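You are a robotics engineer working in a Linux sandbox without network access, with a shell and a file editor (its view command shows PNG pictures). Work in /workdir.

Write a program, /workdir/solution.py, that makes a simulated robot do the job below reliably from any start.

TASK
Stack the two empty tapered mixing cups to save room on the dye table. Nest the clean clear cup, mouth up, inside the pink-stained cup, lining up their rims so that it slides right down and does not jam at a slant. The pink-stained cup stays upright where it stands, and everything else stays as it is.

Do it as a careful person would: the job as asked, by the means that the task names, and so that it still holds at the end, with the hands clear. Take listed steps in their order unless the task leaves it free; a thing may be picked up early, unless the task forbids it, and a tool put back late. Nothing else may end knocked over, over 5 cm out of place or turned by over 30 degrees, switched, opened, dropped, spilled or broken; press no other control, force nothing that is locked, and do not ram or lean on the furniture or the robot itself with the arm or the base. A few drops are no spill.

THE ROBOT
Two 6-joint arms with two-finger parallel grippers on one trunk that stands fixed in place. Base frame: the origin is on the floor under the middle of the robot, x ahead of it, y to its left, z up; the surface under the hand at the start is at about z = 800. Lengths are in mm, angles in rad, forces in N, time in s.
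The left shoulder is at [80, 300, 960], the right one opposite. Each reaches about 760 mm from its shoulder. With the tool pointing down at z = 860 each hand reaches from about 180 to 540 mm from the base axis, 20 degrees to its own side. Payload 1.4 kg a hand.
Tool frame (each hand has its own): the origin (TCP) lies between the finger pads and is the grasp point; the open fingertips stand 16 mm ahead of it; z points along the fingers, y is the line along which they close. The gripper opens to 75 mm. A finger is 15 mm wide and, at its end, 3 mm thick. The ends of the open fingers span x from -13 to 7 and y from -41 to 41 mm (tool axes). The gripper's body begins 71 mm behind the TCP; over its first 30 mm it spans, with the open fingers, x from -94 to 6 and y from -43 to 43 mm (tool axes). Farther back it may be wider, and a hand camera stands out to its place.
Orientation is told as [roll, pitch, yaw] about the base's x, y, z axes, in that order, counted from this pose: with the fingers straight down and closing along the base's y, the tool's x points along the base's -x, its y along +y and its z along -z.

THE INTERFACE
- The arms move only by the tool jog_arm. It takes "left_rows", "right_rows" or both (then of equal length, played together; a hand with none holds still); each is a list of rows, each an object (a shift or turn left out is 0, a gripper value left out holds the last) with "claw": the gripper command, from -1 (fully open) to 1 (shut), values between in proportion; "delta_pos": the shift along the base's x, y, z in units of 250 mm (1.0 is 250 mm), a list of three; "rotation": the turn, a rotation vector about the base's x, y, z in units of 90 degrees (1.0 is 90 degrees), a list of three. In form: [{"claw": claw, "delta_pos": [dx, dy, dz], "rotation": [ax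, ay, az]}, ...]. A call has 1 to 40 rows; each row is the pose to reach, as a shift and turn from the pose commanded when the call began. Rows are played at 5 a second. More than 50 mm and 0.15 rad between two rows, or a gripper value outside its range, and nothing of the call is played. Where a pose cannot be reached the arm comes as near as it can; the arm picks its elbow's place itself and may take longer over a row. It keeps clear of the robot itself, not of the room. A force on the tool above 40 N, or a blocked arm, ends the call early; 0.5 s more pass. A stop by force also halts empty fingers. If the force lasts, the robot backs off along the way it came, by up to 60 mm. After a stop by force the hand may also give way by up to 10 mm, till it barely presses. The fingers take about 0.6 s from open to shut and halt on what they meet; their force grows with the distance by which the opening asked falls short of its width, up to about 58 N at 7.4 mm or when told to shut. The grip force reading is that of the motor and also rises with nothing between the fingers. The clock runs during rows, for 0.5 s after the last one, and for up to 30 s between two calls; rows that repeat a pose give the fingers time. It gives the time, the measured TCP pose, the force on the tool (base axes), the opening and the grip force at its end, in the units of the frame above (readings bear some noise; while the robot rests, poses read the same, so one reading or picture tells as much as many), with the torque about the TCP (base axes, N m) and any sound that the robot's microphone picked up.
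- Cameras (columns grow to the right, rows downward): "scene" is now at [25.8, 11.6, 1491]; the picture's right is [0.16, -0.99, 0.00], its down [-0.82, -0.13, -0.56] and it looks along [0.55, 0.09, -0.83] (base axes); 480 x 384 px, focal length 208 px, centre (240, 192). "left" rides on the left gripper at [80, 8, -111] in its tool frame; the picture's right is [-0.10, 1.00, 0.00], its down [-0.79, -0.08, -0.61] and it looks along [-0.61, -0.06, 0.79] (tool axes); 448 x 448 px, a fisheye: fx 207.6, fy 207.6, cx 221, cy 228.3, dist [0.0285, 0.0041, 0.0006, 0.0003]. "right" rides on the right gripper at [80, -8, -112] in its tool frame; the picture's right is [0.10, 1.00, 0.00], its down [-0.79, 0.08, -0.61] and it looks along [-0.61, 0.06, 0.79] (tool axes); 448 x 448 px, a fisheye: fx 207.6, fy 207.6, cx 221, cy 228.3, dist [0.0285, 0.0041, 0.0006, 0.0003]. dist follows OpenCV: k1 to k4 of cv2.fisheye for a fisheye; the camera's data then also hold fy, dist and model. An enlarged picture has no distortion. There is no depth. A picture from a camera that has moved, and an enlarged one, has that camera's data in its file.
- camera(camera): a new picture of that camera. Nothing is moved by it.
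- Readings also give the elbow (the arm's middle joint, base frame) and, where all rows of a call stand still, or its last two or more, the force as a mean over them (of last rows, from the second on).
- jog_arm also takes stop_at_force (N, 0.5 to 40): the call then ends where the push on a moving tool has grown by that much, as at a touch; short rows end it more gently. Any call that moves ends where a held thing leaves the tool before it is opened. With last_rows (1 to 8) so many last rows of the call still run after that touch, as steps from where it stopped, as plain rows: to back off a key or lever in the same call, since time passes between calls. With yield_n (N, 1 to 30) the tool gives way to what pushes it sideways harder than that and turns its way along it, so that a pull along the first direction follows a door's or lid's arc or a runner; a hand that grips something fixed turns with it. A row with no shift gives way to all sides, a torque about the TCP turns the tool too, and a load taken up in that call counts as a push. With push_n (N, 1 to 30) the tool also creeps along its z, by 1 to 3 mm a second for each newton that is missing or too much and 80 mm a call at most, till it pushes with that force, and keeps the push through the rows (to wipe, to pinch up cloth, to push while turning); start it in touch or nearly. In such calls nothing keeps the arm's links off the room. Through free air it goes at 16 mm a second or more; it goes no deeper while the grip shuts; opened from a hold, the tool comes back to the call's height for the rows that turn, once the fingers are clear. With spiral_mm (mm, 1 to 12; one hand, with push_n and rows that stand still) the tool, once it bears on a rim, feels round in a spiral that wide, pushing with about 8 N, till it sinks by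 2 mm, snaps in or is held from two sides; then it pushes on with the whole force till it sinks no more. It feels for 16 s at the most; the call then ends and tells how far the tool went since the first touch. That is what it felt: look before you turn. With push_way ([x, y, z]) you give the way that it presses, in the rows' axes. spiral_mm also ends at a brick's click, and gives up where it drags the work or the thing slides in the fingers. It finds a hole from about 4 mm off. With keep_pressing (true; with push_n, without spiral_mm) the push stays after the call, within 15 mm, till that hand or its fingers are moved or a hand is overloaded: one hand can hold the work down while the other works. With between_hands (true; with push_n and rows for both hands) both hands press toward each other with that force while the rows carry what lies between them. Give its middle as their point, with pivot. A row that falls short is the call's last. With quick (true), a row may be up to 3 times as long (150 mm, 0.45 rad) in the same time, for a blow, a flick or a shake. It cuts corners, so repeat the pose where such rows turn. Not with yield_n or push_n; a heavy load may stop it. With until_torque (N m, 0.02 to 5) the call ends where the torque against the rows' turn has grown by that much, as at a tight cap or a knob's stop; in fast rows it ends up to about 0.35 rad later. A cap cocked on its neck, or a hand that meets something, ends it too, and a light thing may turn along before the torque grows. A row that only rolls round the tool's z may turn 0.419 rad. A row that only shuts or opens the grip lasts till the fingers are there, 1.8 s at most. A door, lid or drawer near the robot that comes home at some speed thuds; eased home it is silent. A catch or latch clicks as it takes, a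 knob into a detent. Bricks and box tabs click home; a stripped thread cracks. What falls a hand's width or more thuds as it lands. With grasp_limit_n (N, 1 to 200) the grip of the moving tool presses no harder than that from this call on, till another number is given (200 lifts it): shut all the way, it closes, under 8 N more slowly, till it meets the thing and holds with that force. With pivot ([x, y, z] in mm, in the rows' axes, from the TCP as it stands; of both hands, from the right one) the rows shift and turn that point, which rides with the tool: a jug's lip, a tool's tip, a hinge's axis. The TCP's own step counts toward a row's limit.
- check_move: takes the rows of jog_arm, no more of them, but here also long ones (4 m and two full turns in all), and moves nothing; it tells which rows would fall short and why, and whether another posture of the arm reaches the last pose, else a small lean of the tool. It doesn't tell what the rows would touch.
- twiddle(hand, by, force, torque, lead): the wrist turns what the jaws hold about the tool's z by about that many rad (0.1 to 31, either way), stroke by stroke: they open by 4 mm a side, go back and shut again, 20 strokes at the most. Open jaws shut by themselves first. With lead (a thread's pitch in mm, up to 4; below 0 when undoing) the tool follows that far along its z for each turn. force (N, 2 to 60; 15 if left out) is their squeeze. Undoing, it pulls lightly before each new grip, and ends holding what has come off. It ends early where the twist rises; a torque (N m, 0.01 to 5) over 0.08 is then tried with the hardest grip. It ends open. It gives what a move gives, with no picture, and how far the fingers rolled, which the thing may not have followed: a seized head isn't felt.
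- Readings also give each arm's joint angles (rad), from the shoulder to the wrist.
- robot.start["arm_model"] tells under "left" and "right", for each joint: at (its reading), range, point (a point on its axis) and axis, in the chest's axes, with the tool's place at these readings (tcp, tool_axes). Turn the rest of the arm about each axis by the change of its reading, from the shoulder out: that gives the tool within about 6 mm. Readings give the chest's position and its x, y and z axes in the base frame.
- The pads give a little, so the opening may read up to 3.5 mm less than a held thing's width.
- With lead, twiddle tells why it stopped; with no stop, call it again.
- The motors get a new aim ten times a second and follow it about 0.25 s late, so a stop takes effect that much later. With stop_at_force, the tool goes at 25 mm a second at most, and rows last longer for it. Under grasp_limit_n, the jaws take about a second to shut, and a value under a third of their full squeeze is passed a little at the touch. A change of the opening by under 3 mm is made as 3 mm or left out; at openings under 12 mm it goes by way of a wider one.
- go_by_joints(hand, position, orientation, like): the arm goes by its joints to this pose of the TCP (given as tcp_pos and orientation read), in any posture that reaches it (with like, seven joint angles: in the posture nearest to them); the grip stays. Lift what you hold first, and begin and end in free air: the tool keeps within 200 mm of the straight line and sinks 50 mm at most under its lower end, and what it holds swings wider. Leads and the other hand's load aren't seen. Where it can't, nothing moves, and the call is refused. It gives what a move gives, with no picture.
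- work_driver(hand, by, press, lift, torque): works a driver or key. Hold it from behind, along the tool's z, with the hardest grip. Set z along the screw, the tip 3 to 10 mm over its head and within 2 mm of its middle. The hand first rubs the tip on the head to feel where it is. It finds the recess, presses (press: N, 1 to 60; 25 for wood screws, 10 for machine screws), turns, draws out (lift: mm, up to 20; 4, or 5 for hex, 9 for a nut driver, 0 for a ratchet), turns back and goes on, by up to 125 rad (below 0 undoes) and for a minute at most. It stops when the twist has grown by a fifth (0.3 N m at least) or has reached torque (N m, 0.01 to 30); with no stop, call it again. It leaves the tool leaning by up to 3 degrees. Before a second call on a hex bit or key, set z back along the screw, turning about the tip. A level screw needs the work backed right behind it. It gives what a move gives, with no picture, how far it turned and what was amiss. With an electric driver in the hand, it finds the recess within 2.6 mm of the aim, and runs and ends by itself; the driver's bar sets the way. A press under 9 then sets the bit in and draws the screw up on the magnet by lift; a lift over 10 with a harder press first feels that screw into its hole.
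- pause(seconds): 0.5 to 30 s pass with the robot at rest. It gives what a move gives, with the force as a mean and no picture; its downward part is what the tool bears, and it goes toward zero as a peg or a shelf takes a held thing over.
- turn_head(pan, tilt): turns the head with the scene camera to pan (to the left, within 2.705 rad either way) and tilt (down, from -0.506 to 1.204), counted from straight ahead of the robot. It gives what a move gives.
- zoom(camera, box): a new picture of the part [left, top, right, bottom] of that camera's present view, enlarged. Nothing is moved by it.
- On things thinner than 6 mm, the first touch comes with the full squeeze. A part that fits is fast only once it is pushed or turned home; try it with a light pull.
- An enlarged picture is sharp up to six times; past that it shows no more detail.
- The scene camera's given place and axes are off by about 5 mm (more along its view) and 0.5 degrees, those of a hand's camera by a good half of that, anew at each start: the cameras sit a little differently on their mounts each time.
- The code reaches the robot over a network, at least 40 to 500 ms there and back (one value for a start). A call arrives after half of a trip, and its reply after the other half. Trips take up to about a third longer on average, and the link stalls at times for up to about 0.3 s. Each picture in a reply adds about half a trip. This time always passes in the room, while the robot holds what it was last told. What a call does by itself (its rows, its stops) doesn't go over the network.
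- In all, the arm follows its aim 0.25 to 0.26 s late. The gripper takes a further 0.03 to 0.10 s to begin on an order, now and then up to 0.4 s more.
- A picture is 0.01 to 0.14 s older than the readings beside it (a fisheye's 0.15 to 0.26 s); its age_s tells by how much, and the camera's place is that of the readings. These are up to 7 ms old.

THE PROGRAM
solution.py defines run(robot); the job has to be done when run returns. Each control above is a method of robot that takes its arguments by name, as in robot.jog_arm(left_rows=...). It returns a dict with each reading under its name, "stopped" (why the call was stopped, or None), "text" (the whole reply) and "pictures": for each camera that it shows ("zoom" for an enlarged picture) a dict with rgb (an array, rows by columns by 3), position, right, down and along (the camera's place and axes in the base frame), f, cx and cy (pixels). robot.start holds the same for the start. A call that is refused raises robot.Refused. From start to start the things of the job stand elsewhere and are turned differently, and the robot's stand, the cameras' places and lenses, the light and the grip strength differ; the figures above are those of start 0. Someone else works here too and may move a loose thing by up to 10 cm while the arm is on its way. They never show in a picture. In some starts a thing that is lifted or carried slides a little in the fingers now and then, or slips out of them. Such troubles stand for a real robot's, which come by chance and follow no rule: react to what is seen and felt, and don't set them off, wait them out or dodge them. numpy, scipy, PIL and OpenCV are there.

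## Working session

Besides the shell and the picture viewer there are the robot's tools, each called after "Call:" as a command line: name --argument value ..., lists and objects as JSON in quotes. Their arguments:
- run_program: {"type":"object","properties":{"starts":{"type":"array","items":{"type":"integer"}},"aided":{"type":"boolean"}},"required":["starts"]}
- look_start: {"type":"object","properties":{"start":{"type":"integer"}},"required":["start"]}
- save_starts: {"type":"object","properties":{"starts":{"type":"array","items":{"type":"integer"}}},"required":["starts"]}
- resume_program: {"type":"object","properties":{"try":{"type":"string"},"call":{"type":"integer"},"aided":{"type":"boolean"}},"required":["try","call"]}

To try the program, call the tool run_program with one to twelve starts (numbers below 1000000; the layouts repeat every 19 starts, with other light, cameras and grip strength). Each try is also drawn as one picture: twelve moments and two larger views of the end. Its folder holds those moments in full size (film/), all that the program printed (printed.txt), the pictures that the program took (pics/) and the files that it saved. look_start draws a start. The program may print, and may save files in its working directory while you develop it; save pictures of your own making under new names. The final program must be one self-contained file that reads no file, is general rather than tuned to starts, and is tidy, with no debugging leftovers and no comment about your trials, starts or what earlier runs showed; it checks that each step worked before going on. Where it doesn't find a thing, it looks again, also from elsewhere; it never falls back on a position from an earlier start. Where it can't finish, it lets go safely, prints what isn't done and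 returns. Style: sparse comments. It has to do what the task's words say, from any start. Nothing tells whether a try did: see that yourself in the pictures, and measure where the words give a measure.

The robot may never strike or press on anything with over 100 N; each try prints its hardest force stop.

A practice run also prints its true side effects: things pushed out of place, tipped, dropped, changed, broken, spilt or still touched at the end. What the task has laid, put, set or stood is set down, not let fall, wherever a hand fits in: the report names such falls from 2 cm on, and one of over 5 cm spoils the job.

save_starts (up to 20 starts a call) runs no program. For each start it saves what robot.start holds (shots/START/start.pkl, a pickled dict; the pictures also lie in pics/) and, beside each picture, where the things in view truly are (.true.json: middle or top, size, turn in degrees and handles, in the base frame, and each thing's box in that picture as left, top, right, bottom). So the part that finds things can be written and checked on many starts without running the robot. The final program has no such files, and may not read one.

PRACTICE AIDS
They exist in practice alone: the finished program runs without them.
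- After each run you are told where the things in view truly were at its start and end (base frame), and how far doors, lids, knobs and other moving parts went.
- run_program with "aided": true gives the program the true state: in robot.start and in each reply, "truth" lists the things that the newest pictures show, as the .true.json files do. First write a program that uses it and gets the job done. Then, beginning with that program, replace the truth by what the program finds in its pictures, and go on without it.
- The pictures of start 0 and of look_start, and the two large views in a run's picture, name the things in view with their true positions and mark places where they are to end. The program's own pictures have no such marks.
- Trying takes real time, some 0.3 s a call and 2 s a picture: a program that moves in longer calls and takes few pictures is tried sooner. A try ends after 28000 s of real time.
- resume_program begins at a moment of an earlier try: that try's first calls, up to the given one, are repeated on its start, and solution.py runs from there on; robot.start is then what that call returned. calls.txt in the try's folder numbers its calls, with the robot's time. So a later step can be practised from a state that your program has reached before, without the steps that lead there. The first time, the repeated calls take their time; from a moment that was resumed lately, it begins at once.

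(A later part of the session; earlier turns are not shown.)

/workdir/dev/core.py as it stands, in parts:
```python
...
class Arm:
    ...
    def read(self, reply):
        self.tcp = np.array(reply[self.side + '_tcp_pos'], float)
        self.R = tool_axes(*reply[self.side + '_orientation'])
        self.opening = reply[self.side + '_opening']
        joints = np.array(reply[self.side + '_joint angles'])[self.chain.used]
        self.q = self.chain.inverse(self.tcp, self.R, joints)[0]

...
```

```bash
cd /workdir; cat > dev/final.sh <<'EOF'
cat /workdir/dev/core.py /workdir/dev/job.py | grep -v '#DBG' > /workdir/solution.py && python3 -m py_compile /workdir/solution.py
EOF
sh dev/final.sh; wc solution.py; grep -n "dbg\|keep(\|SPY\|truth\|open(\|pickle" solution.py; python3 -m pyflakes solution.py 2>&1 | head; awk 'length>118' solution.py; grep -n "#" solution.py
python3 - <<'EOF'
import ast,re
s=open('/workdir/solution.py').read()
t=ast.parse(s)
names=[n.name for n in ast.walk(t) if isinstance(n,(ast.FunctionDef,ast.ClassDef))]
names+=[x.id for n in t.body if isinstance(n,ast.Assign) for x in n.targets if isinstance(x,ast.Name)]
names+=list({n.attr for n in ast.walk(t) if isinstance(n,ast.Attribute) and isinstance(n.ctx,ast.Store)})
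print('used once only:',[n for n in names if len(re.findall(r'\b'+n+r'\b',s))<2])
EOF
```

```text
  835  4454 36600 solution.py
python3.13: No module named pyflakes
11:# Wall radii at foot and top; the rings (radius, height); the floor's arcs (radius, height, near side).
18:# A finger's outline from the hand camera: tool x, y outside the pad, tool z; and point counts.
56:# ---------------------------------------------------------------- pictures
90:        self.hit = None  # after a fit: how well each point of its lines lies on an edge
326:# ---------------------------------------------------------------- the arm
369:        self.level = np.eye(3)  # turns the tool's axes as read into its axes as seen
370:        self.sag = np.zeros(6)  # how far the joints tend to rest off their aim
494:# ---------------------------------------------------------------- the job
497:GRIP_POINT = np.array([-3.0, 0.0, 5.5])  # where the clear cup's mouth is to lie in the tool
499:NESTED = 5.0  # how far the nested cup's rim stands above the other's
500:CARRY = 108.0  # how far the cup is lifted to clear the other's rim
502:FAR = 26  # how far a cup may be off when the hand first looks at it
523:        self.held = None  # the clear cup in the tool's frame
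525:        self.swing = 0.0  # the hand's turn from the line between shoulder and cup
526:        self.spot = None  # where the clear cup stood on the table
528:    # -- looking
611:    # -- moving
660:    # -- the steps
used once only: ['run']
```

Call:
run_program --starts '[54472,944762,164570,491954,399353,107027,601920,261542,13851,766801,428077,293158]'

```text
start 54472: the program ran to its end; ended at 77 s after 38 calls; force stops 0; side effects: none; picture: runs/025_start54472/film.png
truly, at the start (base frame, mm): clear mixing cup middle [468.0, -103.0, 840.0], turned 130.0 degrees; stained mixing cup middle [624.0, 3.0, 841.0], turned 56.0 degrees; jar lid middle [401.0, -300.0, 888.0], turned -90.0 degrees; lemon yellow dye jar middle [401.0, -300.0, 846.0], turned -90.0 degrees; white cotton square middle [464.0, 232.0, 801.0], its own corners [[330.0, 353.0, 802.0], [338.0, 116.0, 801.0], [581.0, 119.0, 801.0], [574.0, 356.0, 802.0]], 100% lying open; jar lid middle [427.0, -218.0, 888.0], turned -90.0 degrees; fuchsia dye jar middle [427.0, -218.0, 846.0], turned -90.0 degrees; turquoise dye jar middle [449.0, -367.0, 846.0], turned -90.0 degrees; yellow dye bottle middle [552.0, -267.0, 885.0], turned -90.0 degrees; round dye tub middle [446.0, -501.0, 846.0], turned -80.0 degrees; pink cloth bundle middle [446.0, -502.0, 834.0]; fuchsia dye bottle middle [556.0, -336.0, 885.0], turned -90.0 degrees; nozzle cap middle [552.0, -267.0, 982.0], turned -90.0 degrees; nozzle cap middle [556.0, -336.0, 982.0], turned -90.0 degrees; turquoise dye bottle middle [610.0, -295.0, 885.0], turned -90.0 degrees; nozzle cap middle [610.0, -295.0, 982.0], turned -90.0 degrees
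truly, at the end (base frame, mm): clear mixing cup middle [623.0, 5.0, 849.0], turned 145.0 degrees; stained mixing cup middle [623.0, 5.0, 841.0], turned 53.0 degrees; jar lid middle [401.0, -300.0, 888.0], turned -90.0 degrees; lemon yellow dye jar middle [401.0, -300.0, 846.0], turned -90.0 degrees; jar lid middle [427.0, -218.0, 888.0], turned -90.0 degrees; fuchsia dye jar middle [427.0, -218.0, 846.0], turned -90.0 degrees; jar lid middle [449.0, -367.0, 888.0], turned -90.0 degrees; turquoise dye jar middle [449.0, -367.0, 846.0], turned -90.0 degrees; white cotton square middle [464.0, 232.0, 801.0], its own corners [[330.0, 353.0, 802.0], [338.0, 116.0, 801.0], [581.0, 119.0, 801.0], [574.0, 356.0, 802.0]], 100% lying open; yellow dye bottle middle [552.0, -267.0, 885.0], turned -90.0 degrees; round dye tub middle [446.0, -501.0, 846.0], turned -80.0 degrees; pink cloth bundle middle [446.0, -502.0, 834.0]; fuchsia dye bottle middle [556.0, -336.0, 885.0], turned -90.0 degrees; nozzle cap middle [552.0, -267.0, 982.0], turned -90.0 degrees; nozzle cap middle [556.0, -336.0, 982.0], turned -90.0 degrees; turquoise dye bottle middle [610.0, -295.0, 885.0], turned -90.0 degrees
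The clear cup is nested in the pink-stained cup.

start 944762: the program ran to its end; ended at 76 s after 38 calls; force stops 0; side effects: none; picture: runs/025_start944762/film.png
truly, at the start (base frame, mm): clear mixing cup middle [515.0, 19.0, 840.0], turned -5.0 degrees; stained mixing cup middle [611.0, 133.0, 841.0], turned -29.0 degrees; white cotton square middle [464.0, 332.0, 801.0], its own corners [[330.0, 453.0, 802.0], [338.0, 216.0, 801.0], [581.0, 219.0, 801.0], [574.0, 456.0, 802.0]], 100% lying open; jar lid middle [401.0, -200.0, 888.0], turned -90.0 degrees; lemon yellow dye jar middle [401.0, -200.0, 846.0], turned -90.0 degrees; jar lid middle [449.0, -267.0, 888.0], turned -90.0 degrees; turquoise dye jar middle [449.0, -267.0, 846.0], turned -90.0 degrees; round dye tub middle [446.0, -401.0, 846.0], turned -80.0 degrees; pink cloth bundle middle [446.0, -402.0, 834.0]; jar lid middle [427.0, -118.0, 888.0], turned -90.0 degrees; fuchsia dye jar middle [427.0, -118.0, 846.0], turned -90.0 degrees; fuchsia dye bottle middle [556.0, -236.0, 885.0], turned -90.0 degrees; nozzle cap middle [556.0, -236.0, 982.0], turned -90.0 degrees; yellow dye bottle middle [552.0, -167.0, 885.0], turned -90.0 degrees; nozzle cap middle [552.0, -167.0, 982.0], turned -90.0 degrees; red nozzle tip middle [552.0, -167.0, 1003.0], turned -90.0 degrees
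truly, at the end (base frame, mm): clear mixing cup middle [611.0, 134.0, 849.0], turned 10.0 degrees; stained mixing cup middle [611.0, 133.0, 841.0], turned -30.0 degrees; jar lid middle [401.0, -200.0, 888.0], turned -90.0 degrees; lemon yellow dye jar middle [401.0, -200.0, 846.0], turned -90.0 degrees; jar lid middle [449.0, -267.0, 888.0], turned -90.0 degrees; turquoise dye jar middle [449.0, -267.0, 846.0], turned -90.0 degrees; round dye tub middle [446.0, -401.0, 846.0], turned -80.0 degrees; pink cloth bundle middle [446.0, -402.0, 834.0]; white cotton square middle [464.0, 332.0, 801.0], its own corners [[330.0, 453.0, 802.0], [338.0, 216.0, 801.0], [581.0, 219.0, 801.0], [574.0, 456.0, 802.0]], 100% lying open; jar lid middle [427.0, -118.0, 888.0], turned -90.0 degrees; fuchsia dye jar middle [427.0, -118.0, 846.0], turned -90.0 degrees; fuchsia dye bottle middle [556.0, -236.0, 885.0], turned -90.0 degrees; nozzle cap middle [556.0, -236.0, 982.0], turned -90.0 degrees; yellow dye bottle middle [552.0, -167.0, 885.0], turned -90.0 degrees; nozzle cap middle [552.0, -167.0, 982.0], turned -90.0 degrees; red nozzle tip middle [552.0, -167.0, 1003.0], turned -90.0 degrees
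The clear cup is nested in the pink-stained cup.

start 164570: the program ran to its end; ended at 81 s after 41 calls; force stops 0; side effects: none; picture: runs/025_start164570/film.png
truly, at the start (base frame, mm): clear mixing cup middle [452.0, -99.0, 840.0], turned -11.0 degrees; stained mixing cup middle [599.0, 36.0, 841.0], turned 73.0 degrees; jar lid middle [351.0, -300.0, 888.0], turned -90.0 degrees; lemon yellow dye jar middle [351.0, -300.0, 846.0], turned -90.0 degrees; jar lid middle [399.0, -367.0, 888.0], turned -90.0 degrees; white cotton square middle [414.0, 232.0, 801.0], its own corners [[280.0, 353.0, 802.0], [288.0, 116.0, 801.0], [531.0, 119.0, 801.0], [524.0, 356.0, 802.0]], 100% lying open; turquoise dye jar middle [399.0, -367.0, 846.0], turned -90.0 degrees; round dye tub middle [396.0, -501.0, 846.0], turned -80.0 degrees; pink cloth bundle middle [396.0, -502.0, 834.0]; jar lid middle [377.0, -218.0, 888.0], turned -90.0 degrees; fuchsia dye jar middle [377.0, -218.0, 846.0], turned -90.0 degrees; fuchsia dye bottle middle [506.0, -336.0, 885.0], turned -90.0 degrees; nozzle cap middle [506.0, -336.0, 982.0], turned -90.0 degrees; yellow dye bottle middle [502.0, -267.0, 885.0], turned -90.0 degrees; nozzle cap middle [502.0, -267.0, 982.0], turned -90.0 degrees; red nozzle tip middle [502.0, -267.0, 1003.0], turned -90.0 degrees
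truly, at the end (base frame, mm): clear mixing cup middle [598.0, 34.0, 850.0], turned 3.0 degrees; stained mixing cup middle [598.0, 34.0, 841.0], turned 74.0 degrees; jar lid middle [351.0, -300.0, 888.0], turned -90.0 degrees; lemon yellow dye jar middle [351.0, -300.0, 846.0], turned -90.0 degrees; jar lid middle [399.0, -367.0, 888.0], turned -90.0 degrees; turquoise dye jar middle [399.0, -367.0, 846.0], turned -90.0 degrees; round dye tub middle [396.0, -501.0, 846.0], turned -80.0 degrees; pink cloth bundle middle [396.0, -502.0, 834.0]; jar lid middle [377.0, -218.0, 888.0], turned -90.0 degrees; fuchsia dye jar middle [377.0, -218.0, 846.0], turned -90.0 degrees; white cotton square middle [414.0, 232.0, 801.0], its own corners [[280.0, 353.0, 802.0], [288.0, 116.0, 801.0], [531.0, 119.0, 801.0], [524.0, 356.0, 802.0]], 100% lying open; fuchsia dye bottle middle [506.0, -336.0, 885.0], turned -90.0 degrees; nozzle cap middle [506.0, -336.0, 982.0], turned -90.0 degrees; yellow dye bottle middle [502.0, -267.0, 885.0], turned -90.0 degrees; nozzle cap middle [502.0, -267.0, 982.0], turned -90.0 degrees; red nozzle tip middle [502.0, -267.0, 1003.0], turned -90.0 degrees
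The clear cup is nested in the pink-stained cup.

start 491954: the program ran to its end; ended at 74 s after 38 calls; force stops 0; side effects: none; picture: runs/025_start491954/film.png
truly, at the start (base frame, mm): clear mixing cup middle [515.0, 19.0, 840.0], turned -5.0 degrees; stained mixing cup middle [611.0, 133.0, 841.0], turned -29.0 degrees; white cotton square middle [464.0, 332.0, 801.0], its own corners [[330.0, 453.0, 802.0], [338.0, 216.0, 801.0], [581.0, 219.0, 801.0], [574.0, 456.0, 802.0]], 100% lying open; jar lid middle [401.0, -200.0, 888.0], turned -90.0 degrees; lemon yellow dye jar middle [401.0, -200.0, 846.0], turned -90.0 degrees; jar lid middle [449.0, -267.0, 888.0], turned -90.0 degrees; turquoise dye jar middle [449.0, -267.0, 846.0], turned -90.0 degrees; round dye tub middle [446.0, -401.0, 846.0], turned -80.0 degrees; pink cloth bundle middle [446.0, -402.0, 834.0]; jar lid middle [427.0, -118.0, 888.0], turned -90.0 degrees; fuchsia dye jar middle [427.0, -118.0, 846.0], turned -90.0 degrees; fuchsia dye bottle middle [556.0, -236.0, 885.0], turned -90.0 degrees; nozzle cap middle [556.0, -236.0, 982.0], turned -90.0 degrees; yellow dye bottle middle [552.0, -167.0, 885.0], turned -90.0 degrees; nozzle cap middle [552.0, -167.0, 982.0], turned -90.0 degrees; red nozzle tip middle [552.0, -167.0, 1003.0], turned -90.0 degrees
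truly, at the end (base frame, mm): clear mixing cup middle [611.0, 133.0, 849.0], turned 8.0 degrees; stained mixing cup middle [611.0, 133.0, 841.0], turned -29.0 degrees; jar lid middle [401.0, -200.0, 888.0], turned -90.0 degrees; lemon yellow dye jar middle [401.0, -200.0, 846.0], turned -90.0 degrees; jar lid middle [449.0, -267.0, 888.0], turned -90.0 degrees; turquoise dye jar middle [449.0, -267.0, 846.0], turned -90.0 degrees; round dye tub middle [446.0, -401.0, 846.0], turned -80.0 degrees; pink cloth bundle middle [446.0, -402.0, 834.0]; white cotton square middle [464.0, 332.0, 801.0], its own corners [[330.0, 453.0, 802.0], [338.0, 216.0, 801.0], [581.0, 219.0, 801.0], [574.0, 456.0, 802.0]], 100% lying open; jar lid middle [427.0, -118.0, 888.0], turned -90.0 degrees; fuchsia dye jar middle [427.0, -118.0, 846.0], turned -90.0 degrees; fuchsia dye bottle middle [556.0, -236.0, 885.0], turned -90.0 degrees; nozzle cap middle [556.0, -236.0, 982.0], turned -90.0 degrees; yellow dye bottle middle [552.0, -167.0, 885.0], turned -90.0 degrees; nozzle cap middle [552.0, -167.0, 982.0], turned -90.0 degrees; red nozzle tip middle [552.0, -167.0, 1003.0], turned -90.0 degrees
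The clear cup is nested in the pink-stained cup.

start 399353: the program ran to its end; ended at 94 s after 41 calls; force stops 0; side effects: none; picture: runs/025_start399353/film.png
truly, at the start (base frame, mm): clear mixing cup middle [452.0, -99.0, 840.0], turned -11.0 degrees; stained mixing cup middle [599.0, 36.0, 841.0], turned 73.0 degrees; jar lid middle [351.0, -300.0, 888.0], turned -90.0 degrees; lemon yellow dye jar middle [351.0, -300.0, 846.0], turned -90.0 degrees; jar lid middle [399.0, -367.0, 888.0], turned -90.0 degrees; white cotton square middle [414.0, 232.0, 801.0], its own corners [[280.0, 353.0, 802.0], [288.0, 116.0, 801.0], [531.0, 119.0, 801.0], [524.0, 356.0, 802.0]], 100% lying open; turquoise dye jar middle [399.0, -367.0, 846.0], turned -90.0 degrees; round dye tub middle [396.0, -501.0, 846.0], turned -80.0 degrees; pink cloth bundle middle [396.0, -502.0, 834.0]; jar lid middle [377.0, -218.0, 888.0], turned -90.0 degrees; fuchsia dye jar middle [377.0, -218.0, 846.0], turned -90.0 degrees; fuchsia dye bottle middle [506.0, -336.0, 885.0], turned -90.0 degrees; nozzle cap middle [506.0, -336.0, 982.0], turned -90.0 degrees; yellow dye bottle middle [502.0, -267.0, 885.0], turned -90.0 degrees; nozzle cap middle [502.0, -267.0, 982.0], turned -90.0 degrees; red nozzle tip middle [502.0, -267.0, 1003.0], turned -90.0 degrees
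truly, at the end (base frame, mm): clear mixing cup middle [599.0, 36.0, 849.0], turned 10.0 degrees; stained mixing cup middle [599.0, 36.0, 841.0], turned 73.0 degrees; jar lid middle [351.0, -300.0, 888.0], turned -90.0 degrees; lemon yellow dye jar middle [351.0, -300.0, 846.0], turned -90.0 degrees; jar lid middle [399.0, -367.0, 888.0], turned -90.0 degrees; turquoise dye jar middle [399.0, -367.0, 846.0], turned -90.0 degrees; round dye tub middle [396.0, -501.0, 846.0], turned -80.0 degrees; pink cloth bundle middle [396.0, -502.0, 834.0]; jar lid middle [377.0, -218.0, 888.0], turned -90.0 degrees; fuchsia dye jar middle [377.0, -218.0, 846.0], turned -90.0 degrees; white cotton square middle [414.0, 232.0, 801.0], its own corners [[280.0, 353.0, 802.0], [288.0, 116.0, 801.0], [531.0, 119.0, 801.0], [524.0, 356.0, 802.0]], 100% lying open; fuchsia dye bottle middle [506.0, -336.0, 885.0], turned -90.0 degrees; nozzle cap middle [506.0, -336.0, 982.0], turned -90.0 degrees; yellow dye bottle middle [502.0, -267.0, 885.0], turned -90.0 degrees; nozzle cap middle [502.0, -267.0, 982.0], turned -90.0 degrees; red nozzle tip middle [502.0, -267.0, 1003.0], turned -90.0 degrees
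The clear cup is nested in the pink-stained cup.

start 107027: the program ran to its end; ended at 82 s after 41 calls; force stops 0; side effects: none; picture: runs/025_start107027/film.png
truly, at the start (base frame, mm): clear mixing cup middle [587.0, -89.0, 840.0], turned -42.0 degrees; stained mixing cup middle [652.0, 102.0, 841.0], turned 152.0 degrees; jar lid middle [401.0, -250.0, 888.0], turned -90.0 degrees; white cotton square middle [464.0, 282.0, 801.0], its own corners [[330.0, 403.0, 802.0], [338.0, 166.0, 801.0], [581.0, 169.0, 801.0], [574.0, 406.0, 802.0]], 100% lying open; lemon yellow dye jar middle [401.0, -250.0, 846.0], turned -90.0 degrees; jar lid middle [449.0, -317.0, 888.0], turned -90.0 degrees; turquoise dye jar middle [449.0, -317.0, 846.0], turned -90.0 degrees; jar lid middle [427.0, -168.0, 888.0], turned -90.0 degrees; fuchsia dye jar middle [427.0, -168.0, 846.0], turned -90.0 degrees; round dye tub middle [446.0, -451.0, 846.0], turned -80.0 degrees; pink cloth bundle middle [446.0, -452.0, 834.0]; fuchsia dye bottle middle [556.0, -286.0, 885.0], turned -90.0 degrees; yellow dye bottle middle [552.0, -217.0, 885.0], turned -90.0 degrees; nozzle cap middle [556.0, -286.0, 982.0], turned -90.0 degrees; nozzle cap middle [552.0, -217.0, 982.0], turned -90.0 degrees; turquoise dye bottle middle [610.0, -245.0, 885.0], turned -90.0 degrees
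truly, at the end (base frame, mm): clear mixing cup middle [652.0, 102.0, 848.0], turned -27.0 degrees; stained mixing cup middle [652.0, 102.0, 841.0], turned 152.0 degrees; jar lid middle [401.0, -250.0, 888.0], turned -90.0 degrees; lemon yellow dye jar middle [401.0, -250.0, 846.0], turned -90.0 degrees; jar lid middle [449.0, -317.0, 888.0], turned -90.0 degrees; turquoise dye jar middle [449.0, -317.0, 846.0], turned -90.0 degrees; white cotton square middle [464.0, 282.0, 801.0], its own corners [[330.0, 403.0, 802.0], [338.0, 166.0, 801.0], [581.0, 169.0, 801.0], [574.0, 406.0, 802.0]], 100% lying open; jar lid middle [427.0, -168.0, 888.0], turned -90.0 degrees; fuchsia dye jar middle [427.0, -168.0, 846.0], turned -90.0 degrees; round dye tub middle [446.0, -451.0, 846.0], turned -80.0 degrees; pink cloth bundle middle [446.0, -452.0, 834.0]; fuchsia dye bottle middle [556.0, -286.0, 885.0], turned -90.0 degrees; yellow dye bottle middle [552.0, -217.0, 885.0], turned -90.0 degrees; nozzle cap middle [556.0, -286.0, 982.0], turned -90.0 degrees; nozzle cap middle [552.0, -217.0, 982.0], turned -90.0 degrees; turquoise dye bottle middle [610.0, -245.0, 885.0], turned -90.0 degrees
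The clear cup is nested in the pink-stained cup.

start 601920: the program ran to its end; ended at 81 s after 44 calls; force stops 0; side effects: none; picture: runs/025_start601920/film.png
truly, at the start (base frame, mm): clear mixing cup middle [587.0, -89.0, 840.0], turned -42.0 degrees; stained mixing cup middle [652.0, 102.0, 841.0], turned 152.0 degrees; jar lid middle [401.0, -250.0, 888.0], turned -90.0 degrees; white cotton square middle [464.0, 282.0, 801.0], its own corners [[330.0, 403.0, 802.0], [338.0, 166.0, 801.0], [581.0, 169.0, 801.0], [574.0, 406.0, 802.0]], 100% lying open; lemon yellow dye jar middle [401.0, -250.0, 846.0], turned -90.0 degrees; jar lid middle [449.0, -317.0, 888.0], turned -90.0 degrees; turquoise dye jar middle [449.0, -317.0, 846.0], turned -90.0 degrees; jar lid middle [427.0, -168.0, 888.0], turned -90.0 degrees; fuchsia dye jar middle [427.0, -168.0, 846.0], turned -90.0 degrees; round dye tub middle [446.0, -451.0, 846.0], turned -80.0 degrees; pink cloth bundle middle [446.0, -452.0, 834.0]; fuchsia dye bottle middle [556.0, -286.0, 885.0], turned -90.0 degrees; yellow dye bottle middle [552.0, -217.0, 885.0], turned -90.0 degrees; nozzle cap middle [556.0, -286.0, 982.0], turned -90.0 degrees; nozzle cap middle [552.0, -217.0, 982.0], turned -90.0 degrees; turquoise dye bottle middle [610.0, -245.0, 885.0], turned -90.0 degrees
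truly, at the end (base frame, mm): clear mixing cup middle [652.0, 102.0, 848.0], turned -27.0 degrees; stained mixing cup middle [652.0, 102.0, 841.0], turned 152.0 degrees; jar lid middle [401.0, -250.0, 888.0], turned -90.0 degrees; lemon yellow dye jar middle [401.0, -250.0, 846.0], turned -90.0 degrees; jar lid middle [449.0, -317.0, 888.0], turned -90.0 degrees; turquoise dye jar middle [449.0, -317.0, 846.0], turned -90.0 degrees; jar lid middle [427.0, -168.0, 888.0], turned -90.0 degrees; white cotton square middle [464.0, 282.0, 801.0], its own corners [[330.0, 403.0, 802.0], [338.0, 166.0, 801.0], [581.0, 169.0, 801.0], [574.0, 406.0, 802.0]], 100% lying open; fuchsia dye jar middle [427.0, -168.0, 846.0], turned -90.0 degrees; round dye tub middle [446.0, -451.0, 846.0], turned -80.0 degrees; pink cloth bundle middle [446.0, -452.0, 834.0]; fuchsia dye bottle middle [556.0, -286.0, 885.0], turned -90.0 degrees; yellow dye bottle middle [552.0, -217.0, 885.0], turned -90.0 degrees; nozzle cap middle [556.0, -286.0, 982.0], turned -90.0 degrees; nozzle cap middle [552.0, -217.0, 982.0], turned -90.0 degrees; turquoise dye bottle middle [610.0, -245.0, 885.0], turned -90.0 degrees
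The clear cup is nested in the pink-stained cup.

start 261542: the program ran to its end; ended at 82 s after 41 calls; force stops 0; side effects: none; picture: runs/025_start261542/film.png
truly, at the start (base frame, mm): clear mixing cup middle [519.0, -117.0, 840.0], turned -91.0 degrees; stained mixing cup middle [638.0, -15.0, 841.0], turned 47.0 degrees; jar lid middle [401.0, -300.0, 888.0], turned -90.0 degrees; lemon yellow dye jar middle [401.0, -300.0, 846.0], turned -90.0 degrees; white cotton square middle [464.0, 232.0, 801.0], its own corners [[330.0, 353.0, 802.0], [338.0, 116.0, 801.0], [581.0, 119.0, 801.0], [574.0, 356.0, 802.0]], 100% lying open; jar lid middle [427.0, -218.0, 888.0], turned -90.0 degrees; fuchsia dye jar middle [427.0, -218.0, 846.0], turned -90.0 degrees; turquoise dye jar middle [449.0, -367.0, 846.0], turned -90.0 degrees; yellow dye bottle middle [552.0, -267.0, 885.0], turned -90.0 degrees; round dye tub middle [446.0, -501.0, 846.0], turned -80.0 degrees; pink cloth bundle middle [446.0, -502.0, 834.0]; fuchsia dye bottle middle [556.0, -336.0, 885.0], turned -90.0 degrees; nozzle cap middle [552.0, -267.0, 982.0], turned -90.0 degrees; nozzle cap middle [556.0, -336.0, 982.0], turned -90.0 degrees; turquoise dye bottle middle [610.0, -295.0, 885.0], turned -90.0 degrees; nozzle cap middle [610.0, -295.0, 982.0], turned -90.0 degrees
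truly, at the end (base frame, mm): clear mixing cup middle [638.0, -15.0, 849.0], turned -78.0 degrees; stained mixing cup middle [638.0, -15.0, 841.0], turned 47.0 degrees; jar lid middle [401.0, -300.0, 888.0], turned -90.0 degrees; lemon yellow dye jar middle [401.0, -300.0, 846.0], turned -90.0 degrees; jar lid middle [427.0, -218.0, 888.0], turned -90.0 degrees; fuchsia dye jar middle [427.0, -218.0, 846.0], turned -90.0 degrees; jar lid middle [449.0, -367.0, 888.0], turned -90.0 degrees; turquoise dye jar middle [449.0, -367.0, 846.0], turned -90.0 degrees; white cotton square middle [464.0, 232.0, 801.0], its own corners [[330.0, 353.0, 802.0], [338.0, 116.0, 801.0], [581.0, 119.0, 801.0], [574.0, 356.0, 802.0]], 100% lying open; round dye tub middle [446.0, -501.0, 846.0], turned -80.0 degrees; yellow dye bottle middle [552.0, -267.0, 885.0], turned -90.0 degrees; pink cloth bundle middle [446.0, -502.0, 834.0]; fuchsia dye bottle middle [556.0, -336.0, 885.0], turned -90.0 degrees; nozzle cap middle [552.0, -267.0, 982.0], turned -90.0 degrees; nozzle cap middle [556.0, -336.0, 982.0], turned -90.0 degrees; turquoise dye bottle middle [610.0, -295.0, 885.0], turned -90.0 degrees
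The clear cup is nested in the pink-stained cup.

start 13851: the program ran to its end; ended at 84 s after 38 calls; force stops 0; side effects: none; picture: runs/025_start13851/film.png
truly, at the start (base frame, mm): clear mixing cup middle [587.0, -89.0, 840.0], turned -42.0 degrees; stained mixing cup middle [652.0, 102.0, 841.0], turned 152.0 degrees; jar lid middle [401.0, -250.0, 888.0], turned -90.0 degrees; white cotton square middle [464.0, 282.0, 801.0], its own corners [[330.0, 403.0, 802.0], [338.0, 166.0, 801.0], [581.0, 169.0, 801.0], [574.0, 406.0, 802.0]], 100% lying open; lemon yellow dye jar middle [401.0, -250.0, 846.0], turned -90.0 degrees; jar lid middle [449.0, -317.0, 888.0], turned -90.0 degrees; turquoise dye jar middle [449.0, -317.0, 846.0], turned -90.0 degrees; jar lid middle [427.0, -168.0, 888.0], turned -90.0 degrees; fuchsia dye jar middle [427.0, -168.0, 846.0], turned -90.0 degrees; round dye tub middle [446.0, -451.0, 846.0], turned -80.0 degrees; pink cloth bundle middle [446.0, -452.0, 834.0]; fuchsia dye bottle middle [556.0, -286.0, 885.0], turned -90.0 degrees; yellow dye bottle middle [552.0, -217.0, 885.0], turned -90.0 degrees; nozzle cap middle [556.0, -286.0, 982.0], turned -90.0 degrees; nozzle cap middle [552.0, -217.0, 982.0], turned -90.0 degrees; turquoise dye bottle middle [610.0, -245.0, 885.0], turned -90.0 degrees
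truly, at the end (base frame, mm): clear mixing cup middle [652.0, 102.0, 848.0], turned -29.0 degrees; stained mixing cup middle [652.0, 102.0, 841.0], turned 152.0 degrees; jar lid middle [401.0, -250.0, 888.0], turned -90.0 degrees; lemon yellow dye jar middle [401.0, -250.0, 846.0], turned -90.0 degrees; jar lid middle [449.0, -317.0, 888.0], turned -90.0 degrees; turquoise dye jar middle [449.0, -317.0, 846.0], turned -90.0 degrees; jar lid middle [427.0, -168.0, 888.0], turned -90.0 degrees; white cotton square middle [464.0, 282.0, 801.0], its own corners [[330.0, 403.0, 802.0], [338.0, 166.0, 801.0], [581.0, 169.0, 801.0], [574.0, 406.0, 802.0]], 100% lying open; fuchsia dye jar middle [427.0, -168.0, 846.0], turned -90.0 degrees; round dye tub middle [446.0, -451.0, 846.0], turned -80.0 degrees; pink cloth bundle middle [446.0, -452.0, 834.0]; fuchsia dye bottle middle [556.0, -286.0, 885.0], turned -90.0 degrees; yellow dye bottle middle [552.0, -217.0, 885.0], turned -90.0 degrees; nozzle cap middle [556.0, -286.0, 982.0], turned -90.0 degrees; nozzle cap middle [552.0, -217.0, 982.0], turned -90.0 degrees; turquoise dye bottle middle [610.0, -245.0, 885.0], turned -90.0 degrees
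The clear cup is nested in the pink-stained cup.

start 766801: the program ran to its end; ended at 80 s after 38 calls; force stops 0; side effects: none; picture: runs/025_start766801/film.png
truly, at the start (base frame, mm): clear mixing cup middle [468.0, -103.0, 840.0], turned 130.0 degrees; stained mixing cup middle [624.0, 3.0, 841.0], turned 56.0 degrees; jar lid middle [401.0, -300.0, 888.0], turned -90.0 degrees; lemon yellow dye jar middle [401.0, -300.0, 846.0], turned -90.0 degrees; white cotton square middle [464.0, 232.0, 801.0], its own corners [[330.0, 353.0, 802.0], [338.0, 116.0, 801.0], [581.0, 119.0, 801.0], [574.0, 356.0, 802.0]], 100% lying open; jar lid middle [427.0, -218.0, 888.0], turned -90.0 degrees; fuchsia dye jar middle [427.0, -218.0, 846.0], turned -90.0 degrees; turquoise dye jar middle [449.0, -367.0, 846.0], turned -90.0 degrees; yellow dye bottle middle [552.0, -267.0, 885.0], turned -90.0 degrees; round dye tub middle [446.0, -501.0, 846.0], turned -80.0 degrees; pink cloth bundle middle [446.0, -502.0, 834.0]; fuchsia dye bottle middle [556.0, -336.0, 885.0], turned -90.0 degrees; nozzle cap middle [552.0, -267.0, 982.0], turned -90.0 degrees; nozzle cap middle [556.0, -336.0, 982.0], turned -90.0 degrees; turquoise dye bottle middle [610.0, -295.0, 885.0], turned -90.0 degrees; nozzle cap middle [610.0, -295.0, 982.0], turned -90.0 degrees
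truly, at the end (base frame, mm): clear mixing cup middle [624.0, 3.0, 849.0], turned 140.0 degrees; stained mixing cup middle [624.0, 3.0, 841.0], turned 57.0 degrees; jar lid middle [401.0, -300.0, 888.0], turned -90.0 degrees; lemon yellow dye jar middle [401.0, -300.0, 846.0], turned -90.0 degrees; jar lid middle [427.0, -218.0, 888.0], turned -90.0 degrees; fuchsia dye jar middle [427.0, -218.0, 846.0], turned -90.0 degrees; jar lid middle [449.0, -367.0, 888.0], turned -90.0 degrees; turquoise dye jar middle [449.0, -367.0, 846.0], turned -90.0 degrees; white cotton square middle [464.0, 232.0, 801.0], its own corners [[330.0, 353.0, 802.0], [338.0, 116.0, 801.0], [581.0, 119.0, 801.0], [574.0, 356.0, 802.0]], 100% lying open; yellow dye bottle middle [552.0, -267.0, 885.0], turned -90.0 degrees; round dye tub middle [446.0, -501.0, 846.0], turned -80.0 degrees; pink cloth bundle middle [446.0, -502.0, 834.0]; fuchsia dye bottle middle [556.0, -336.0, 885.0], turned -90.0 degrees; nozzle cap middle [552.0, -267.0, 982.0], turned -90.0 degrees; nozzle cap middle [556.0, -336.0, 982.0], turned -90.0 degrees; turquoise dye bottle middle [610.0, -295.0, 885.0], turned -90.0 degrees
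The clear cup is nested in the pink-stained cup.

start 428077: the program ran to its end; ended at 88 s after 47 calls; force stops 0; side effects: none; picture: runs/025_start428077/film.png
truly, at the start (base frame, mm): clear mixing cup middle [519.0, -117.0, 840.0], turned -91.0 degrees; stained mixing cup middle [638.0, -15.0, 841.0], turned 47.0 degrees; jar lid middle [401.0, -300.0, 888.0], turned -90.0 degrees; lemon yellow dye jar middle [401.0, -300.0, 846.0], turned -90.0 degrees; white cotton square middle [464.0, 232.0, 801.0], its own corners [[330.0, 353.0, 802.0], [338.0, 116.0, 801.0], [581.0, 119.0, 801.0], [574.0, 356.0, 802.0]], 100% lying open; jar lid middle [427.0, -218.0, 888.0], turned -90.0 degrees; fuchsia dye jar middle [427.0, -218.0, 846.0], turned -90.0 degrees; turquoise dye jar middle [449.0, -367.0, 846.0], turned -90.0 degrees; yellow dye bottle middle [552.0, -267.0, 885.0], turned -90.0 degrees; round dye tub middle [446.0, -501.0, 846.0], turned -80.0 degrees; pink cloth bundle middle [446.0, -502.0, 834.0]; fuchsia dye bottle middle [556.0, -336.0, 885.0], turned -90.0 degrees; nozzle cap middle [552.0, -267.0, 982.0], turned -90.0 degrees; nozzle cap middle [556.0, -336.0, 982.0], turned -90.0 degrees; turquoise dye bottle middle [610.0, -295.0, 885.0], turned -90.0 degrees; nozzle cap middle [610.0, -295.0, 982.0], turned -90.0 degrees
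truly, at the end (base frame, mm): clear mixing cup middle [637.0, -15.0, 848.0], turned -94.0 degrees; stained mixing cup middle [637.0, -15.0, 841.0], turned 47.0 degrees; jar lid middle [401.0, -300.0, 888.0], turned -90.0 degrees; lemon yellow dye jar middle [401.0, -300.0, 846.0], turned -90.0 degrees; jar lid middle [427.0, -218.0, 888.0], turned -90.0 degrees; fuchsia dye jar middle [427.0, -218.0, 846.0], turned -90.0 degrees; jar lid middle [449.0, -367.0, 888.0], turned -90.0 degrees; turquoise dye jar middle [449.0, -367.0, 846.0], turned -90.0 degrees; white cotton square middle [464.0, 232.0, 801.0], its own corners [[330.0, 353.0, 802.0], [338.0, 116.0, 801.0], [581.0, 119.0, 801.0], [574.0, 356.0, 802.0]], 100% lying open; round dye tub middle [446.0, -501.0, 846.0], turned -80.0 degrees; yellow dye bottle middle [552.0, -267.0, 885.0], turned -90.0 degrees; pink cloth bundle middle [446.0, -502.0, 834.0]; fuchsia dye bottle middle [556.0, -336.0, 885.0], turned -90.0 degrees; nozzle cap middle [552.0, -267.0, 982.0], turned -90.0 degrees; nozzle cap middle [556.0, -336.0, 982.0], turned -90.0 degrees; turquoise dye bottle middle [610.0, -295.0, 885.0], turned -90.0 degrees
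The clear cup is nested in the pink-stained cup.

start 293158: the program ran to its end; ended at 80 s after 41 calls; force stops 0; side effects: none; picture: runs/025_start293158/film.png
truly, at the start (base frame, mm): clear mixing cup middle [519.0, -117.0, 840.0], turned -91.0 degrees; stained mixing cup middle [638.0, -15.0, 841.0], turned 47.0 degrees; jar lid middle [401.0, -300.0, 888.0], turned -90.0 degrees; lemon yellow dye jar middle [401.0, -300.0, 846.0], turned -90.0 degrees; white cotton square middle [464.0, 232.0, 801.0], its own corners [[330.0, 353.0, 802.0], [338.0, 116.0, 801.0], [581.0, 119.0, 801.0], [574.0, 356.0, 802.0]], 100% lying open; jar lid middle [427.0, -218.0, 888.0], turned -90.0 degrees; fuchsia dye jar middle [427.0, -218.0, 846.0], turned -90.0 degrees; jar lid middle [449.0, -367.0, 888.0], turned -90.0 degrees; turquoise dye jar middle [449.0, -367.0, 846.0], turned -90.0 degrees; round dye tub middle [446.0, -501.0, 846.0], turned -80.0 degrees; yellow dye bottle middle [552.0, -267.0, 885.0], turned -90.0 degrees; pink cloth bundle middle [446.0, -502.0, 834.0]; fuchsia dye bottle middle [556.0, -336.0, 885.0], turned -90.0 degrees; nozzle cap middle [552.0, -267.0, 982.0], turned -90.0 degrees; nozzle cap middle [556.0, -336.0, 982.0], turned -90.0 degrees; turquoise dye bottle middle [610.0, -295.0, 885.0], turned -90.0 degrees
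truly, at the end (base frame, mm): clear mixing cup middle [638.0, -15.0, 850.0], turned -77.0 degrees; stained mixing cup middle [638.0, -15.0, 841.0], turned 47.0 degrees; jar lid middle [401.0, -300.0, 888.0], turned -90.0 degrees; lemon yellow dye jar middle [401.0, -300.0, 846.0], turned -90.0 degrees; jar lid middle [427.0, -218.0, 888.0], turned -90.0 degrees; fuchsia dye jar middle [427.0, -218.0, 846.0], turned -90.0 degrees; jar lid middle [449.0, -367.0, 888.0], turned -90.0 degrees; turquoise dye jar middle [449.0, -367.0, 846.0], turned -90.0 degrees; white cotton square middle [464.0, 232.0, 801.0], its own corners [[330.0, 353.0, 802.0], [338.0, 116.0, 801.0], [581.0, 119.0, 801.0], [574.0, 356.0, 802.0]], 100% lying open; yellow dye bottle middle [552.0, -267.0, 885.0], turned -90.0 degrees; round dye tub middle [446.0, -501.0, 846.0], turned -80.0 degrees; pink cloth bundle middle [446.0, -502.0, 834.0]; fuchsia dye bottle middle [556.0, -336.0, 885.0], turned -90.0 degrees; nozzle cap middle [552.0, -267.0, 982.0], turned -90.0 degrees; nozzle cap middle [556.0, -336.0, 982.0], turned -90.0 degrees; turquoise dye bottle middle [610.0, -295.0, 885.0], turned -90.0 degrees
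The clear cup is nested in the pink-stained cup.
```

View /workdir/runs/025_start428077/film.png

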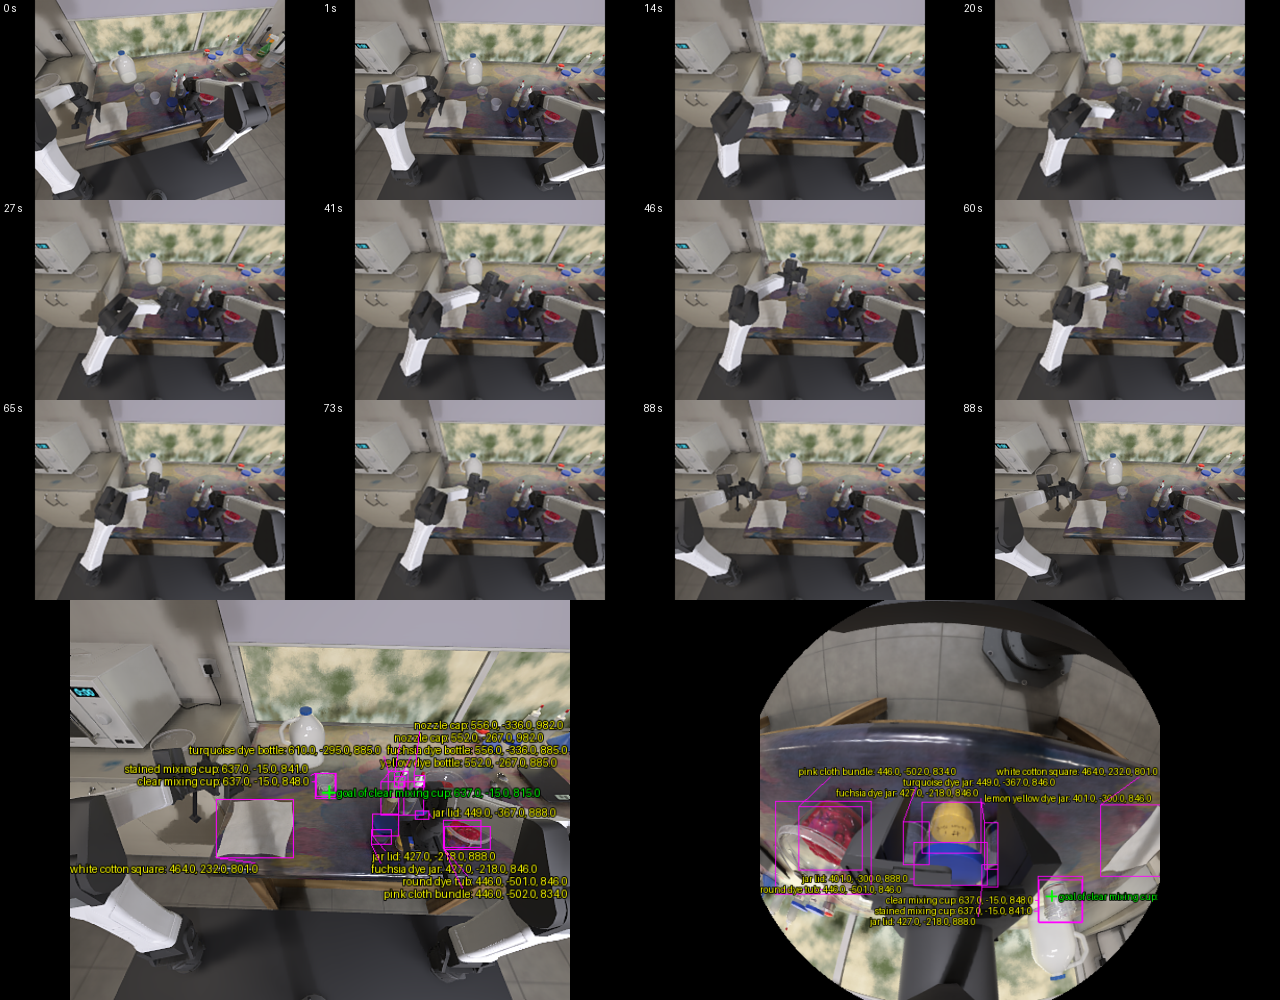

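```bash
cd /workdir; python3 - <<'EOF'
done=[54472, 944762, 164570, 491954, 399353, 107027, 601920, 261542, 13851, 766801, 428077, 293158]
print(sorted({d%19 for d in done}))
pool=[909696, 803021, 408454, 167457, 799036, 835969, 75525, 145608, 648042, 647545, 466544, 132953,138764, 913834, 5671, 219730, 811271, 226048, 174013, 303458, 328987, 208650, 565516, 710856,214826, 986784, 724290, 206542, 937256, 401938, 174117, 981349, 152879, 276726, 857206, 632506]
import collections
g=collections.defaultdict(list)
for p in pool: g[p%19].append(p)
for k in sorted(g): print(k,g[k])
EOF
md5sum solution.py
```

```text
[0, 6, 7, 11, 18]
0 [75525, 565516, 986784]
1 [174117]
2 [328987, 857206]
5 [803021, 226048, 937256, 152879]
6 [647545]
7 [835969, 138764]
9 [648042, 5671, 811271, 303458, 710856]
10 [167457, 799036, 132953, 913834, 724290, 276726]
11 [408454, 145608, 174013, 208650]
12 [214826, 206542, 401938]
14 [909696, 219730]
15 [632506]
18 [466544, 981349]
1c59795fa8b2ce382cae3ce0fe52685d  solution.py
```

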